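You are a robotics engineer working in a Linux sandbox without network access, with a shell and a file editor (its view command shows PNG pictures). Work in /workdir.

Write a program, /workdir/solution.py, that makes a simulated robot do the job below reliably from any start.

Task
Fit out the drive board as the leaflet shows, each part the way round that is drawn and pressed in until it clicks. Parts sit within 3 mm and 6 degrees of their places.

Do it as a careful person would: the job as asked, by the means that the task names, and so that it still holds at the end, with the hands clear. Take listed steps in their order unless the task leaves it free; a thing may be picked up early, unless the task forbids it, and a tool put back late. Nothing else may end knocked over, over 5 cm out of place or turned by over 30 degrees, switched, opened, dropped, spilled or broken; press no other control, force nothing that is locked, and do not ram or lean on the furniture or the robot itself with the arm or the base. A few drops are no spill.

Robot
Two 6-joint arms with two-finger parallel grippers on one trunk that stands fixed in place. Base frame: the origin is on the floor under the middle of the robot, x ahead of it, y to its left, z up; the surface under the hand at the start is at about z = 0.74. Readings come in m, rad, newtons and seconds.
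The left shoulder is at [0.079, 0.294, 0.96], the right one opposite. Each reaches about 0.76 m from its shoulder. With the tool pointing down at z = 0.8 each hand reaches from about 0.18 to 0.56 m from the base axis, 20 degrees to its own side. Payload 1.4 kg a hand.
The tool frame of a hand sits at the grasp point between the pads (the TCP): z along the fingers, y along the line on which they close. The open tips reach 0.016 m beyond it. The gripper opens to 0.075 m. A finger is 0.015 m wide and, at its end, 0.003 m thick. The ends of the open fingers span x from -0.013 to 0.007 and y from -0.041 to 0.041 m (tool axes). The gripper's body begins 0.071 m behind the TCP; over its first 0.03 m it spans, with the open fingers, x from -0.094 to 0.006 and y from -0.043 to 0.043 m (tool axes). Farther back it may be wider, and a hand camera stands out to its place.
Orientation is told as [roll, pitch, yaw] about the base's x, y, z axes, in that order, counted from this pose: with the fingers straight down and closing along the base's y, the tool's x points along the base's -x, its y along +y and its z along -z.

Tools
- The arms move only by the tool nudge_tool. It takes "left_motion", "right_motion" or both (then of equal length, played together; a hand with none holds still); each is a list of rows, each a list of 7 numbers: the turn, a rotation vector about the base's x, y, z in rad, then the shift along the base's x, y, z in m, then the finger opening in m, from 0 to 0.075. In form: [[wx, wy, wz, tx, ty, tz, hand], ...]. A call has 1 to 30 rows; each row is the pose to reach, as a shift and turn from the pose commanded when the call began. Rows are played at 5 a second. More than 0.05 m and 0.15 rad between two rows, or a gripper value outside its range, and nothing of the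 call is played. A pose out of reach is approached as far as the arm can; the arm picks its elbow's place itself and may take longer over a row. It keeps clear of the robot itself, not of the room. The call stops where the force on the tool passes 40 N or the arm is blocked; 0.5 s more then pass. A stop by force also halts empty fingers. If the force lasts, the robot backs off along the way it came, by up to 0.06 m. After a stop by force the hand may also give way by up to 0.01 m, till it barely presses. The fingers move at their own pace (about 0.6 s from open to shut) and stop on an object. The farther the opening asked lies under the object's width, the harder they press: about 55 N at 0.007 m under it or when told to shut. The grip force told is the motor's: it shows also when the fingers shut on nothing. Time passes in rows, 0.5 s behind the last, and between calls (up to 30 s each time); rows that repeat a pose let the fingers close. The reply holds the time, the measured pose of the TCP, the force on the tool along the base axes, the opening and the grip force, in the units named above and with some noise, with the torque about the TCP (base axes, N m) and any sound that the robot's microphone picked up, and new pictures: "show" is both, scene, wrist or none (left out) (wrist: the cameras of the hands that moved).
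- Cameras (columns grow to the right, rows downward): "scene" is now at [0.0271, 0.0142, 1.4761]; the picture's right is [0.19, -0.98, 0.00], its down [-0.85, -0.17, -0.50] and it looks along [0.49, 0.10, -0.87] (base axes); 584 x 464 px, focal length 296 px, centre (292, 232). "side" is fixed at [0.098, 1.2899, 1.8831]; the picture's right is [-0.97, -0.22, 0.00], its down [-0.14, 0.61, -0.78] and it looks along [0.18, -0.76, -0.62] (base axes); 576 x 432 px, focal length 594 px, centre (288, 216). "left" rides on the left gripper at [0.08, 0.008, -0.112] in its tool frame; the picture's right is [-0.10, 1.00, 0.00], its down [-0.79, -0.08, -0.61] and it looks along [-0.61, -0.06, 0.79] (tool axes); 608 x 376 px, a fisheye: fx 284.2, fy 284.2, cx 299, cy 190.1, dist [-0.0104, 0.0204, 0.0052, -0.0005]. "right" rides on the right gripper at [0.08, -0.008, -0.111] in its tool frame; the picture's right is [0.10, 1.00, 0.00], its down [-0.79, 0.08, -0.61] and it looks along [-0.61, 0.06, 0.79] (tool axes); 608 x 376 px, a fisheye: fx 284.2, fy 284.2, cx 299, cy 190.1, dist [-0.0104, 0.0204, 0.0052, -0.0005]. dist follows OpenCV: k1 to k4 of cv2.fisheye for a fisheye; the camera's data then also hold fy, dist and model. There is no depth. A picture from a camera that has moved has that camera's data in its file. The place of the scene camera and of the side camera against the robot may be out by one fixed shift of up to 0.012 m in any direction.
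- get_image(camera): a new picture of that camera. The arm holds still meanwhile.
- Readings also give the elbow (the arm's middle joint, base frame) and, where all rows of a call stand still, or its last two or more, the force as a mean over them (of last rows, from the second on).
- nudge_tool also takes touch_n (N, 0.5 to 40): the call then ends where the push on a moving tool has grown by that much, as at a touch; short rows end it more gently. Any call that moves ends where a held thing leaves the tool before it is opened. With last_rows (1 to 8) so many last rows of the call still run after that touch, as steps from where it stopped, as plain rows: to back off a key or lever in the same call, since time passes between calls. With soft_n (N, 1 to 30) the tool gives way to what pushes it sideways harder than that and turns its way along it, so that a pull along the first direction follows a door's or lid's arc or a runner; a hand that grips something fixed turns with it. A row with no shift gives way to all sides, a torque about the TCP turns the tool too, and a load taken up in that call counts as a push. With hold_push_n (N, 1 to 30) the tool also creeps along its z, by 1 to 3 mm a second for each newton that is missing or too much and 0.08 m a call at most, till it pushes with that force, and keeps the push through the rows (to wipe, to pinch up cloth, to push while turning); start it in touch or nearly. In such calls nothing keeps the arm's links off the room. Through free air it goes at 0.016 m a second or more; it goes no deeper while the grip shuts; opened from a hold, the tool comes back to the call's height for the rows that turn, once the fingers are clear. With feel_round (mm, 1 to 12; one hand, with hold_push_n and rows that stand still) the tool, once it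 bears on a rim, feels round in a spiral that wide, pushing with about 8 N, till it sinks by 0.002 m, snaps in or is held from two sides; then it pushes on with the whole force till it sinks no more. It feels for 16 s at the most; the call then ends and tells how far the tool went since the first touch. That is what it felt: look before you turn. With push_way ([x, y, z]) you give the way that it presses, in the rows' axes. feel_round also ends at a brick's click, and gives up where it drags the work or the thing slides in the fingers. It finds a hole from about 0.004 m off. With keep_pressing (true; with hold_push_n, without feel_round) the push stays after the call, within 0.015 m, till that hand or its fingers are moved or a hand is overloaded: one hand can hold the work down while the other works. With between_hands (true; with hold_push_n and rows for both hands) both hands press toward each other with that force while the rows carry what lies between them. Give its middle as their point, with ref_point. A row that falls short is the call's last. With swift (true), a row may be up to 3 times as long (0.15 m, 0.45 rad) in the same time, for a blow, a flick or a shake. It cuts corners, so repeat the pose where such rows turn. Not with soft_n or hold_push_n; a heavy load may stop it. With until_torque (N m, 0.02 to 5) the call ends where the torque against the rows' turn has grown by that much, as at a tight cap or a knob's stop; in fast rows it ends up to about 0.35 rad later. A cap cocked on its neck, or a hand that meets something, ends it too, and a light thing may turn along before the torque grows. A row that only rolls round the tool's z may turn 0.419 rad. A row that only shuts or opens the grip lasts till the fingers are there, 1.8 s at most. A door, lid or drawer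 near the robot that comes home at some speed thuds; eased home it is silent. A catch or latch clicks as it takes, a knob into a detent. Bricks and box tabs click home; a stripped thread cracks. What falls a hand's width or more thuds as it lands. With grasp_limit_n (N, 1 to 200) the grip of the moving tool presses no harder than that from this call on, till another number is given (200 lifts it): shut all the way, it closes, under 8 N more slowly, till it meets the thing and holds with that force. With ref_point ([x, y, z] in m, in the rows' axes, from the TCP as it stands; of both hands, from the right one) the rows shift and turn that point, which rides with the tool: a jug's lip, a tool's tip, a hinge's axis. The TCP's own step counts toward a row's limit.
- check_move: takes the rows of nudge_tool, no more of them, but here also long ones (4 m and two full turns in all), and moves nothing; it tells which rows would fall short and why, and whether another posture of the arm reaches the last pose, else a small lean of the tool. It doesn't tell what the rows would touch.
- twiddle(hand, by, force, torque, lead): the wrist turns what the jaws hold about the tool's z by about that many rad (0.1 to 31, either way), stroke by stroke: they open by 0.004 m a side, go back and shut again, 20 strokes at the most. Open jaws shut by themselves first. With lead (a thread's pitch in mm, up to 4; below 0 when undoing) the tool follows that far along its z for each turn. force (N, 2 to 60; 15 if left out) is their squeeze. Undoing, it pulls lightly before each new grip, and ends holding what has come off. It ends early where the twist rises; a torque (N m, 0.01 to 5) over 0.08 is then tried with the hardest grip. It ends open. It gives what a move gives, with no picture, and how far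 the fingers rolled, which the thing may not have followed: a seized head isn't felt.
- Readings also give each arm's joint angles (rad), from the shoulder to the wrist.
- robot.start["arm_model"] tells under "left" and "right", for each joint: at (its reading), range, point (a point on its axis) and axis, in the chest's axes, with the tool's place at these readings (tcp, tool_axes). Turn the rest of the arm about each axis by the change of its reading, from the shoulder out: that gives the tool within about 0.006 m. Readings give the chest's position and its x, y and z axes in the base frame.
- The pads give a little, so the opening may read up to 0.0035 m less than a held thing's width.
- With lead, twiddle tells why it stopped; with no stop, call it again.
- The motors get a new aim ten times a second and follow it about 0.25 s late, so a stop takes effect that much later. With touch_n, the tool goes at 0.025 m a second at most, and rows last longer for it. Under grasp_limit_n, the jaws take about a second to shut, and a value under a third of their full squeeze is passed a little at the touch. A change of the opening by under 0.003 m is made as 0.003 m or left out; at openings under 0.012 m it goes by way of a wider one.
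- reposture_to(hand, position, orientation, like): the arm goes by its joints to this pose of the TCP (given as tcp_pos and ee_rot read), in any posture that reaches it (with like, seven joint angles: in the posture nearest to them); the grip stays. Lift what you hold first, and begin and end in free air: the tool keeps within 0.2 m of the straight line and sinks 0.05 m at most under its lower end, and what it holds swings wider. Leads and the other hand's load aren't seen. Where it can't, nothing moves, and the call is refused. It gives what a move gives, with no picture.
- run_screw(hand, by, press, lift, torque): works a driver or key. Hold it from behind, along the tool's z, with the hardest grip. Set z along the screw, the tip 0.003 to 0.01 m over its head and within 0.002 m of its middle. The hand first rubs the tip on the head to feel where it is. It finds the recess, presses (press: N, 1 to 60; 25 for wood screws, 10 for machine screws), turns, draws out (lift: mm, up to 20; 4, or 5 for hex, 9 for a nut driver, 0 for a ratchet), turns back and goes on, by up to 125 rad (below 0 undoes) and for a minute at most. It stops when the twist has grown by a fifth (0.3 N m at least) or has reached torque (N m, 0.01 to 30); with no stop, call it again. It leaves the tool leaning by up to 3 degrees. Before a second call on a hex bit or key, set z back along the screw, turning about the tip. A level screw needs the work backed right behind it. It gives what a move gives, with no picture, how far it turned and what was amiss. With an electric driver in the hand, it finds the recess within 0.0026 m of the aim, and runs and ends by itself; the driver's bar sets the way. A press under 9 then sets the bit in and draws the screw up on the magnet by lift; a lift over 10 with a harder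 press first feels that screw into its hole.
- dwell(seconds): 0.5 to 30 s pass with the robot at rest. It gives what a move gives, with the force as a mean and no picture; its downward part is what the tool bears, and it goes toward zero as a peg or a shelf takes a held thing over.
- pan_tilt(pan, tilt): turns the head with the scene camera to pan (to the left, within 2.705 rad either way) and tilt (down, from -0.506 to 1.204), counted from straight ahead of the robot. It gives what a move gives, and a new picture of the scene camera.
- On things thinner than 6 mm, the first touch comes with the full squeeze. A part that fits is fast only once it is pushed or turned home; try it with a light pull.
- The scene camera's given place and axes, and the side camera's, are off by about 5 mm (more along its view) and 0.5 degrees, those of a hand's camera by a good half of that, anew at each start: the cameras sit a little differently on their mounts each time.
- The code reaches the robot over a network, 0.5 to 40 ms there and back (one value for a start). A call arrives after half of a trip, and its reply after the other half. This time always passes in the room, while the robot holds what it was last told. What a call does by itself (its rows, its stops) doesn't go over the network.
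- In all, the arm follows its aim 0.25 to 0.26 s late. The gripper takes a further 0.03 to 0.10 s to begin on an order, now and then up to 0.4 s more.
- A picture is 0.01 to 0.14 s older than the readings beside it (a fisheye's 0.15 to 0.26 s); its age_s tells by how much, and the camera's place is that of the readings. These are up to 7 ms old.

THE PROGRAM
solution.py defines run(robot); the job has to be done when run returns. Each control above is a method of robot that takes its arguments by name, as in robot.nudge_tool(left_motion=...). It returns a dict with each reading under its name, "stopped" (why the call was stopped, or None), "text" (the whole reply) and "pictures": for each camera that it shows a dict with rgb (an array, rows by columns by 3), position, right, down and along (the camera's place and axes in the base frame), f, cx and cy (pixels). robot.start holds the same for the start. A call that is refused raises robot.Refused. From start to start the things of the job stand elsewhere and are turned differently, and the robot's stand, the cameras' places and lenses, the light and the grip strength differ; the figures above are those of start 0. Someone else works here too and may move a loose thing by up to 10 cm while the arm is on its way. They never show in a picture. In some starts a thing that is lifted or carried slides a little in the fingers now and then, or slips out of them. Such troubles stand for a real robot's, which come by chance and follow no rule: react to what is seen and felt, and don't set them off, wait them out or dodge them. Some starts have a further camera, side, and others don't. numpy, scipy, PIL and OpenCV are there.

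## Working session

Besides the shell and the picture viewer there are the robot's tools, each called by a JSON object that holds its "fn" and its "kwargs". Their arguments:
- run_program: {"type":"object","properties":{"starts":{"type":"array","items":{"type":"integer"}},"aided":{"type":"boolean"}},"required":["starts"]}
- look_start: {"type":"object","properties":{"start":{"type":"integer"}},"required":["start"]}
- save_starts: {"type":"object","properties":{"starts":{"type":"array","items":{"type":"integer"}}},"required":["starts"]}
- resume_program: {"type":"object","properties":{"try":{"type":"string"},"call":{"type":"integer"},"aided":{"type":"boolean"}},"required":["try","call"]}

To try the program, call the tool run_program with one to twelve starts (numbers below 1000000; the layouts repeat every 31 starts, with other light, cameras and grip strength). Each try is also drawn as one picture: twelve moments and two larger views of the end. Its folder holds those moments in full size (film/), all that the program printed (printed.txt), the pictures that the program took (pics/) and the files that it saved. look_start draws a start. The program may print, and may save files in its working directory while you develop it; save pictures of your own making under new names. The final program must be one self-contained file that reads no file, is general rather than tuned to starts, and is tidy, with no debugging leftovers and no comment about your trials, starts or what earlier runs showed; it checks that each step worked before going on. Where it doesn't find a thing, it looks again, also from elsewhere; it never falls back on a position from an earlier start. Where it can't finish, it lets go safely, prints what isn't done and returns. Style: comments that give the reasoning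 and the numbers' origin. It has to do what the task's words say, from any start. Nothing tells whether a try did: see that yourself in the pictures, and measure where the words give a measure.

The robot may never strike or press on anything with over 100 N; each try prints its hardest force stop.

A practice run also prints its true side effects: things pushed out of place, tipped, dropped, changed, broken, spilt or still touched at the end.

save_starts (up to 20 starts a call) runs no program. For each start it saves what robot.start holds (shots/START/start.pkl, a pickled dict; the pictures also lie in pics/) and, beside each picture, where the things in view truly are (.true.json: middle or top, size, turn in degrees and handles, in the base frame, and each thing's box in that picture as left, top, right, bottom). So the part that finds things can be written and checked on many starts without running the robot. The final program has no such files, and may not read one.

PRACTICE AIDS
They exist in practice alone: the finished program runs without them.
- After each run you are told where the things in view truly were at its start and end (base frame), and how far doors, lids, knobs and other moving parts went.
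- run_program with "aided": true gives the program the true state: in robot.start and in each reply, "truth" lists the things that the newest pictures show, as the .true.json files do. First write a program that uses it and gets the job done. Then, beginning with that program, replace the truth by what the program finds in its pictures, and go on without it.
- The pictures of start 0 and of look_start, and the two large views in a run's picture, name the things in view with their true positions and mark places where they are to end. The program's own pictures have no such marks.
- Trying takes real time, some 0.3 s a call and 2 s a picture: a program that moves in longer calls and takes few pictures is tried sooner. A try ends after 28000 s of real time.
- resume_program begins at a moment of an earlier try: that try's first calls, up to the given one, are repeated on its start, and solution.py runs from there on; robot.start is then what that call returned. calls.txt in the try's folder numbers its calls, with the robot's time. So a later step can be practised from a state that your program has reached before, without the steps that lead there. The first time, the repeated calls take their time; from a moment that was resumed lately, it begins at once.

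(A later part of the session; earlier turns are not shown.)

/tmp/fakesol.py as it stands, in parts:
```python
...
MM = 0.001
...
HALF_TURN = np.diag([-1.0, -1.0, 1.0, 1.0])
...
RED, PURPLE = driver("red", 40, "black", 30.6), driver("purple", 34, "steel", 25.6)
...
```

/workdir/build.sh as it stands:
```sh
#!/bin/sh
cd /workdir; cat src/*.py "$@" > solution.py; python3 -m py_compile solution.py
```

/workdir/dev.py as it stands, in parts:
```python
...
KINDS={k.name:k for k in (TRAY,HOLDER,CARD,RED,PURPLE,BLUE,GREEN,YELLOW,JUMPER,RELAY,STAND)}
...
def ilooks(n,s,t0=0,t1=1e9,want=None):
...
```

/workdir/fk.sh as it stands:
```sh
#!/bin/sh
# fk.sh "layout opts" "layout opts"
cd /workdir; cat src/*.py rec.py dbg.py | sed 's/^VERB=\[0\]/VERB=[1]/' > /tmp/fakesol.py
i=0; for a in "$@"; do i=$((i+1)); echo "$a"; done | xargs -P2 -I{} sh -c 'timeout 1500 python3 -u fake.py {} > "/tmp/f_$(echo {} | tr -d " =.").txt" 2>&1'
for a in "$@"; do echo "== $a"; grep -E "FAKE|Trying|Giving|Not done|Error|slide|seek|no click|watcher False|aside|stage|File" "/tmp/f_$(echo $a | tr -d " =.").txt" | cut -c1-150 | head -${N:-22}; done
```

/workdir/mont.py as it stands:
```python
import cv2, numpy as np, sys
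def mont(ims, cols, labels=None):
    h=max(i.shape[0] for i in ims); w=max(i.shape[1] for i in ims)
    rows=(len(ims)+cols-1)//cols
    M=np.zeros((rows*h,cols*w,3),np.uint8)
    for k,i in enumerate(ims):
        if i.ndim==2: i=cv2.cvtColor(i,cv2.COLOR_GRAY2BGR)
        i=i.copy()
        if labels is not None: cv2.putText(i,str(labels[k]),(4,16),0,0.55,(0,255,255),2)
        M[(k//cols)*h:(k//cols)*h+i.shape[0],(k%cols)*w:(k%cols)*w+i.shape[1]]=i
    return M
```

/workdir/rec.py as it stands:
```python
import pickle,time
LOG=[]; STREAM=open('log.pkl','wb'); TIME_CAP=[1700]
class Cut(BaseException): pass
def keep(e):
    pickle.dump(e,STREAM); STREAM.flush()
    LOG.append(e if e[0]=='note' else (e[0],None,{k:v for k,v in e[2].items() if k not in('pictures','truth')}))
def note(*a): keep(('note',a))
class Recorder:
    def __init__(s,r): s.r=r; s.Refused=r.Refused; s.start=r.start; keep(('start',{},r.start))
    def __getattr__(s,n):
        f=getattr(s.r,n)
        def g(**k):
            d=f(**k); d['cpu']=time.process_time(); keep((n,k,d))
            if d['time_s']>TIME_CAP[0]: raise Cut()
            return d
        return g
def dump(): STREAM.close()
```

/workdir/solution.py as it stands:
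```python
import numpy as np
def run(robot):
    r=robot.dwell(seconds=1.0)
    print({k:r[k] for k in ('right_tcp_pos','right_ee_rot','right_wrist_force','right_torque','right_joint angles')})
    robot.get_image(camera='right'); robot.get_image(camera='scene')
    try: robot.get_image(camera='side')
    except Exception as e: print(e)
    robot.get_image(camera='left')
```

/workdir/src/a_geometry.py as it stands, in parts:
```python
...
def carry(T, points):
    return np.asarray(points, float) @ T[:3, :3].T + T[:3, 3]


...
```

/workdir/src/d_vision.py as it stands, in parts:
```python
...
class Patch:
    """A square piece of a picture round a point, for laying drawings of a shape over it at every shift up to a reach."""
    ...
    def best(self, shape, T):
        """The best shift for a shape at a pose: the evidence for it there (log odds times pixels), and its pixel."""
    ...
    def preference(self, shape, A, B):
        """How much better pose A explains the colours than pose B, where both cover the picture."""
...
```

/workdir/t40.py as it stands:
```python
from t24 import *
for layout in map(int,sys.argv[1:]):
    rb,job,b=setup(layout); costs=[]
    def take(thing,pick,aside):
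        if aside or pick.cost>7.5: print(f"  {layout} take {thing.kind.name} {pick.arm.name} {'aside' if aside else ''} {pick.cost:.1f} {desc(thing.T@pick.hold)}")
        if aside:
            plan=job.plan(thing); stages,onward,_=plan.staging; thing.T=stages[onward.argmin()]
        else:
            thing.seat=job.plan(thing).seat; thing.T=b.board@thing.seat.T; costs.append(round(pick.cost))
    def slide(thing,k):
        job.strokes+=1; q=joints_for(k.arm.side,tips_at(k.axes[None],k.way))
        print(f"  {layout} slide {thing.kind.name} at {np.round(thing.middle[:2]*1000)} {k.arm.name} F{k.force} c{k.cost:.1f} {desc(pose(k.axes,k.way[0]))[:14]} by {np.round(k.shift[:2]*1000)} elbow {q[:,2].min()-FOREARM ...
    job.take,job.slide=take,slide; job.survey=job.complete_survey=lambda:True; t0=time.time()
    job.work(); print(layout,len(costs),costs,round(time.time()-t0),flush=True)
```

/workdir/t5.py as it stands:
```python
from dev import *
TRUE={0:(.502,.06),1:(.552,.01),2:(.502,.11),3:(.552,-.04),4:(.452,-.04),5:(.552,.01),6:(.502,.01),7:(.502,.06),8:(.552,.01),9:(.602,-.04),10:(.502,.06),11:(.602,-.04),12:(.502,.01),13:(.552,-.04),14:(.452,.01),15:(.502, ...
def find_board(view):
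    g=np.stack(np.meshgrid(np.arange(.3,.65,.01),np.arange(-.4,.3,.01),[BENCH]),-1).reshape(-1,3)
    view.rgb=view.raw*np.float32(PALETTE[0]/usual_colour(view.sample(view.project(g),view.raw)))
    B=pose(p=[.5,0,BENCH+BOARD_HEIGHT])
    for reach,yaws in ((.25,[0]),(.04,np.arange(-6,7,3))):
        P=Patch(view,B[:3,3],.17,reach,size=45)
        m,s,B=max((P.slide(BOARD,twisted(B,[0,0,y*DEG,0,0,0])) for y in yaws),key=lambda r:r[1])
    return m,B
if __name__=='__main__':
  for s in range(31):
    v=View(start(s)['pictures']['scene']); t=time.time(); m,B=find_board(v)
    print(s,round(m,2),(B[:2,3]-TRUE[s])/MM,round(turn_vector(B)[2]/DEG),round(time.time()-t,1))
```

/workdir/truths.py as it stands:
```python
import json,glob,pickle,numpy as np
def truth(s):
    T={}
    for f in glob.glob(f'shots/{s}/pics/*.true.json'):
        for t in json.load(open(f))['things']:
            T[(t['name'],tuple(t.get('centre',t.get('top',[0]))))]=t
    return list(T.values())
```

```bash
cd /workdir && sed -i 's/job.strokes+=1;/job.strokes.append(k);/' t40.py && (python3 t40.py $(seq 0 2 30) > /tmp/a.txt 2>&1 &  python3 t40.py $(seq 1 2 29) > /tmp/b.txt 2>&1; wait); cat /tmp/a.txt /tmp/b.txt | cut -c1-130 | sed 's/close \[.*\] at//'
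```

```text
fake lacks card stand
  0 take yellow fuse left  7.6 lean 36 az 7  [625. 290. 759.]
  0 take loop jumper left  10.0 lean 42 az -70  [616. 241. 758.]
0 13 [4, 1, 1, 1, 1, 2, 3, 4, 5, 8, 3, 3, 10] 34
  2 slide yellow fuse at [622. 182.] left F5 c3.7 lean 38 az -11 by [ 0. 32.] elbow 1.09 after 0
  2 slide yellow fuse at [622. 214.] left F5 c3.7 lean 38 az -8  by [ 0. 32.] elbow 1.13 after 0
  2 take yellow fuse left aside 7.3 lean 38 az 48  [621. 245. 759.]
  2 slide relay at [619.  45.] left F0 c4.7 lean 38 az -34 by [ 6. 23.] elbow 0.73 after 0
  2 take relay left aside 9.8 lean 42 az 4  [619.  68. 763.]
2 13 [3, 1, 1, 1, 1, 1, 1, 7, 3, 3, 0, 3, 6] 92
  4 take loop jumper left  10.6 lean 48 az -80  [587.  81. 758.]
4 13 [1, 1, 1, 2, 1, 0, 1, 3, 4, 3, 3, 3, 11] 10
6 13 [3, 1, 1, 2, 1, 3, 4, 3, 4, 4, 3, 3, 4] 5
fake lacks card stand
  8 take yellow fuse left  11.5 lean 50 az -66  [633. 170. 761.]
8 13 [4, 1, 2, 4, 2, 5, 6, 4, 4, 12, 3, 6, 4] 23
  10 take relay left aside 10.6 lean 42 az 5  [626.  46. 763.]
  10 take loop jumper left  8.9 lean 48 az -26  [495. 215. 761.]
10 13 [4, 1, 1, 2, 1, 1, 1, 5, 6, 3, 0, 3, 9] 25
fake lacks card stand
12 13 [3, 1, 2, 4, 1, 1, 2, 4, 7, 4, 3, 3, 3] 10
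  14 take relay right  7.5 lean 30 az -18  [ 564. -100.  763.]
14 13 [2, 0, 1, 4, 1, 0, 1, 3, 3, 4, 3, 8, 3] 15
  16 slide relay at [677.  -1.] right F0 c11.8 lean 44 az 56  by [ 17. -62.] elbow 0.36 after 0
  16 take blue fuse left  8.4 lean 40 az -0  [615. 279. 762.]
16 13 [6, 1, 1, 2, 2, 2, 5, 8, 6, 3, 3, 5, 5] 33
fake lacks scrap tray
fake lacks card stand
  18 slide yellow fuse at [592.  87.] left F5 c3.3 lean 44 az -22 by [-12.  21.] elbow 1.34 after 0
  18 take yellow fuse left  10.5 lean 38 az -4  [579. 108. 759.]
18 13 [1, 1, 1, 0, 1, 2, 4, 4, 3, 10, 3, 3, 4] 16
  20 take loop jumper right  12.4 lean 36 az 14  [574. -84. 762.]
20 13 [2, 0, 1, 2, 1, 1, 3, 3, 3, 4, 3, 5, 12] 10
  22 slide yellow fuse at [ 678. -109.] right F5 c7.0 lean 38 az 28  by [  8. -31.] elbow 0.50 after 0
  22 take yellow fuse right  10.5 lean 50 az 56  [ 682. -146.  758.]
  22 take relay right  10.3 lean 54 az 21  [ 740. -258.  768.]
22 13 [4, 1, 1, 4, 2, 3, 4, 4, 4, 11, 3, 10, 4] 33
fake lacks scrap tray
fake lacks card stand
  24 slide blue fuse at [640. -12.] right F5 c4.4 lean 30 az 17  by [-10. -39.] elbow 0.49 after 0
  24 take blue fuse right aside 8.3 lean 36 az 9  [624. -52. 759.]
  24 take green fuse left  8.0 lean 12 az -88  [499. 159. 762.]
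24 13 [3, 1, 1, 1, 1, 1, 5, 3, 8, 3, 3, 3, 4] 21
fake lacks fuse holder
fake lacks card stand
26 13 [3, 1, 2, 4, 1, 1, 3, 4, 7, 4, 3, 4, 7] 12
fake lacks card stand
28 13 [3, 1, 1, 4, 1, 1, 4, 3, 5, 5, 3, 3, 4] 15
fake lacks scrap tray
fake lacks fuse holder
30 13 [4, 1, 1, 1, 1, 2, 3, 7, 5, 6, 3, 3, 4] 11
fake lacks fuse holder
fake lacks card stand
  1 take purple driver left  8.7 lean 54 az -34  [729. 217. 771.]
  1 take loop jumper left  7.5 lean 6 az -113  [445. 156. 759.]
1 13 [4, 1, 3, 4, 2, 2, 9, 4, 4, 3, 3, 7, 8] 35
fake lacks card stand
  3 slide blue fuse at [678.  65.] left F5 c4.6 lean 44 az -51 by [ 0. 48.] elbow 0.68 after 0
  3 take blue fuse left  12.2 lean 48 az -50  [673. 118. 760.]
  3 take loop jumper left  10.9 lean 48 az -27  [708. 170. 758.]
3 13 [3, 1, 1, 1, 1, 1, 1, 12, 5, 4, 4, 3, 11] 25
fake lacks scrap tray
fake lacks fuse holder
fake lacks card stand
  5 slide relay at [667.  66.] left F0 c6.4 lean 38 az -41 by [12. 46.] elbow 0.58 after 0
  5 take relay left aside 8.1 lean 42 az -15  [674. 114. 763.]
  5 take blue fuse left  9.7 lean 30 az -23  [638. 170. 763.]
  5 take green fuse left  8.2 lean 48 az -31  [711. 217. 760.]
5 13 [4, 1, 1, 1, 2, 2, 3, 10, 8, 3, 1, 3, 4] 45
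fake lacks fuse holder
fake lacks card stand
  7 take loop jumper left  9.2 lean 30 az -69  [635. 232. 759.]
7 13 [4, 1, 1, 4, 1, 1, 1, 4, 3, 4, 3, 3, 9] 14
fake lacks scrap tray
fake lacks fuse holder
  9 slide yellow fuse at [755. 168.] left F5 c4.1 lean 60 az -10 by [-28.  28.] elbow 0.80 after 0
  9 slide green fuse at [722.  98.] left F5 c3.7 lean 54 az -7  by [-12.  21.] elbow 0.87 after 0
  9 take green fuse left aside 10.0 lean 52 az -50  [700. 131. 759.]
  9 slide relay at [719.  28.] left F5 c16.4 lean 54 az -43 by [10. 39.] elbow 0.62 after 0
  9 slide relay at [729.  67.] left F5 c10.3 lean 54 az -40 by [ 0. 40.] elbow 0.67 after 0
  9 take yellow fuse left  9.6 lean 48 az 10  [720. 195. 760.]
  9 take relay left  8.6 lean 54 az -10  [722. 108. 768.]
9 13 [5, 2, 3, 2, 2, 3, 5, 4, 4, 10, 4, 9, 5] 99
fake lacks scrap tray
fake lacks fuse holder
fake lacks card stand
  11 slide yellow fuse at [723. -10.] left F5 c20.2 lean 52 az -15 by [  0. 136.] elbow 0.27 after 0
  11 take green fuse left  11.7 lean 48 az 16  [711. 198. 760.]
  11 take yellow fuse left  11.5 lean 50 az -3  [716. 126. 758.]
  11 slide loop jumper at [554. 104.] left F5 c4.7 lean 44 az -32 by [ 6. 23.] elbow 1.53 after 12
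11 13 [5, 2, 3, 5, 2, 2, 5, 4, 12, 12, 4, 6, 4] 26
fake lacks scrap tray
fake lacks card stand
  13 slide blue fuse at [720. 134.] left F5 c4.1 lean 54 az -14 by [-23.  23.] elbow 0.82 after 0
  13 take blue fuse left aside 11.3 lean 50 az 12  [690. 155. 761.]
13 13 [3, 4, 3, 4, 1, 2, 2, 3, 3, 4, 3, 3, 4] 14
fake lacks scrap tray
fake lacks card stand
  15 slide yellow fuse at [618. -62.] right F5 c4.1 lean 38 az 33  by [ 12. -21.] elbow 0.92 after 0
  15 take blue fuse left  9.0 lean 26 az -81  [584. 217. 760.]
15 13 [4, 1, 1, 1, 1, 1, 2, 9, 5, 7, 3, 3, 4] 22
  17 take yellow fuse left  11.5 lean 32 az 5  [576.  87. 763.]
17 13 [2, 1, 1, 2, 1, 1, 4, 4, 7, 11, 3, 3, 4] 10
fake lacks scrap tray
19 13 [3, 1, 1, 2, 1, 2, 3, 3, 5, 3, 3, 3, 3] 5
fake lacks fuse holder
fake lacks card stand
  21 take blue fuse left  8.1 lean 28 az -90  [546. 113. 762.]
  21 take yellow fuse right  8.0 lean 40 az 76  [ 614. -195.  759.]
21 13 [2, 1, 1, 3, 1, 1, 1, 8, 4, 8, 3, 3, 7] 16
fake lacks scrap tray
fake lacks fuse holder
fake lacks card stand
  23 take relay left aside 10.8 lean 36 az 3  [624.  60. 759.]
23 13 [5, 1, 1, 3, 1, 2, 3, 6, 6, 6, 0, 3, 4] 25
fake lacks scrap tray
  25 slide loop jumper at [683. -17.] left F5 c9.0 lean 48 az -47 by [  0. 120.] elbow 0.43 after 0
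25 13 [3, 1, 1, 5, 1, 2, 4, 3, 3, 3, 3, 4, 7] 24
fake lacks card stand
  27 slide blue fuse at [683. -69.] right F5 c10.2 lean 38 az 11  by [ -0. -88.] elbow 0.18 after 0
  27 slide blue fuse at [ 683. -157.] right F5 c16.3 lean 38 az 23  by [ 28. -28.] elbow 0.51 after 0
  27 take blue fuse right  12.1 lean 48 az 7  [ 705. -186.  760.]
27 13 [3, 1, 5, 4, 2, 1, 4, 12, 3, 3, 3, 4, 3] 29
fake lacks scrap tray
  29 take loop jumper left aside 8.0 lean 36 az -16  [571. -45. 762.]
  29 take yellow fuse left aside 11.9 lean 28 az -5  [570.   6. 760.]
29 13 [1, 1, 1, 1, 1, 0, 0, 3, 4, 3, 3, 3, 3] 16
```

```bash
cd /workdir && cat > t60.py <<'E'
from dev import *
for s in map(int,sys.argv[1:]):
    ev={RED:[],PURPLE:[]}
    for v in ilooks(14,s,60,700):
        h=v.held or v.other_held
        if not h or KINDS[h[0]] not in ev: continue
        k,T=KINDS[h[0]],h[1]; p=Patch(v,carry(T,k.middle),k.radius,MM,v.scene,size=40); O=T@HALF_TURN
        ev[k].append((p.preference(k.shape,T,O),.25*(p.best(k.shape,T)[1]-p.best(k.shape,O)[1])))
    for k,a in ev.items():
        a=np.array(a)
        if len(a): print(s,k.name,len(a),'pref',np.percentile(a[:,0],[0,10,50]),'best',np.percentile(a[:,1],[0,10,50]),'sum',np.percentile(a.sum(1),[0,10,50]))
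E
(python3 t60.py 25 9 5 > /tmp/a.txt &  python3 t60.py 16 1 8 > /tmp/b.txt; wait); cat /tmp/a.txt /tmp/b.txt; N=14 timeout 560 ./fk.sh "25" "16 move=.1 slip=.02"
```

```text
25 red driver 21 pref [  4.66  10.38 202.84] best [ 13.55  14.12 100.38] sum [ 19.57  24.5  304.69]
9 red driver 18 pref [ 7.61 17.82 99.  ] best [10.15 12.78 79.75] sum [ 17.77  30.59 199.61]
16 red driver 21 pref [  9.32  16.1  134.41] best [ 14.18  17.53 112.65] sum [ 31.98  38.16 285.22]
16 purple driver 21 pref [ 7.1   9.78 91.46] best [ 8.92 11.84 74.76] sum [ 17.79  21.98 199.88]
1 red driver 21 pref [ 9.58 13.95 74.77] best [  9.01  14.18 115.87] sum [ 18.59  28.41 203.09]
1 purple driver 20 pref [-10.53   5.75  20.14] best [ 6.01 10.14 51.71] sum [ 9.11 22.65 66.99]
8 red driver 18 pref [11.79 18.27 64.76] best [13.46 17.65 77.54] sum [ 25.25  35.92 146.91]
8 purple driver 36 pref [ 11.55  17.15 106.35] best [  6.34  13.62 111.95] sum [ 29.19  31.84 222.32]
```

```bash
cd /workdir && pgrep -af fake.py | head; for f in /tmp/f_25.txt /tmp/f_16move1slip02.txt; do echo == $f; grep -E "FAKE|Trying|Giving|Not done|Error|slide|seek|no click|watcher False|aside|stage|File" $f | cut -c1-140 | head -20; tail -1 $f | cut -c1-100; done
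```

```text
8459 timeout 1500 python3 -u fake.py 16 move=.1 slip=.02
== /tmp/f_25.txt
t43 slide loop jumper at [675. -14.] left F5 lean 48 az -47 close [ 0.8 -0.1  0.6] at [678. -15. 754.] by [  0. 120.]
FAKE: bench hit 0.7357060479955317
FAKE: board/leaflet hit 52.10000000000016
FAKE: bench hit 0.7323867035075428
FAKE: board/leaflet hit 52.30000000000016
FAKE: bench hit 0.7323867035075428
FAKE: board/leaflet hit 52.50000000000016
FAKE: bench hit 0.7325128487556456
FAKE: board/leaflet hit 53.200000000000166
FAKE: bench hit 0.7326368888263357
FAKE: board/leaflet hit 53.40000000000017
FAKE: bench hit 0.7327595147056976
FAKE: board/leaflet hit 53.60000000000017
FAKE: bench hit 0.7328812029784412
FAKE: board/leaflet hit 53.800000000000175
FAKE: bench hit 0.7330023059414212
FAKE: board/leaflet hit 54.00000000000018
FAKE: bench hit 0.7331230969936031
FAKE: board/leaflet hit 54.20000000000018
FAKE: bench hit 0.7332437956423756
FAKE seated 13 time 788.900000000027 477.44217348098755
== /tmp/f_16move1slip02.txt
t42 slide relay at [669.   2.] right F0 lean 44 az 56 close [-0.8 -0.2 -0.6] at [662.  24. 757.] by [ 17. -62.]
t55 seek ['relay']
FAKE: moved relay
t71 slide relay at [680. -13.] right F0 lean 44 az 35 close [-0.7 -0.2 -0.7] at [679.  12. 757.] by [ -0. -64.]
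t79 seek ['relay']
FAKE: moved relay
FAKE: moved relay
FAKE: moved relay
FAKE: slip
FAKE: moved green fuse
FAKE: moved green fuse
FAKE: moved green fuse
FAKE: moved green fuse
FAKE: moved purple driver
FAKE: moved purple driver
FAKE: moved red driver
Trying again: the red driver isn't where it was
  File "solution.py", line 2303, in <lambda>
  File "solution.py", line 2334, in _
  File "solution.py", line 1915, in refit
t980 plug power right lean 24 az -0 close [ 0.  1. -0.] at [483.  13. 811.]
```

```bash
cd /workdir && pkill -f fake.py; rm -rf src_v5; cp -r src src_v5; ./build.sh rec.py dbg.py && df -h /workdir | tail -1 && du -sh runs
```

```text
/dev/vda        252G  8.4G   73G  11% /
5.8G	runs
```

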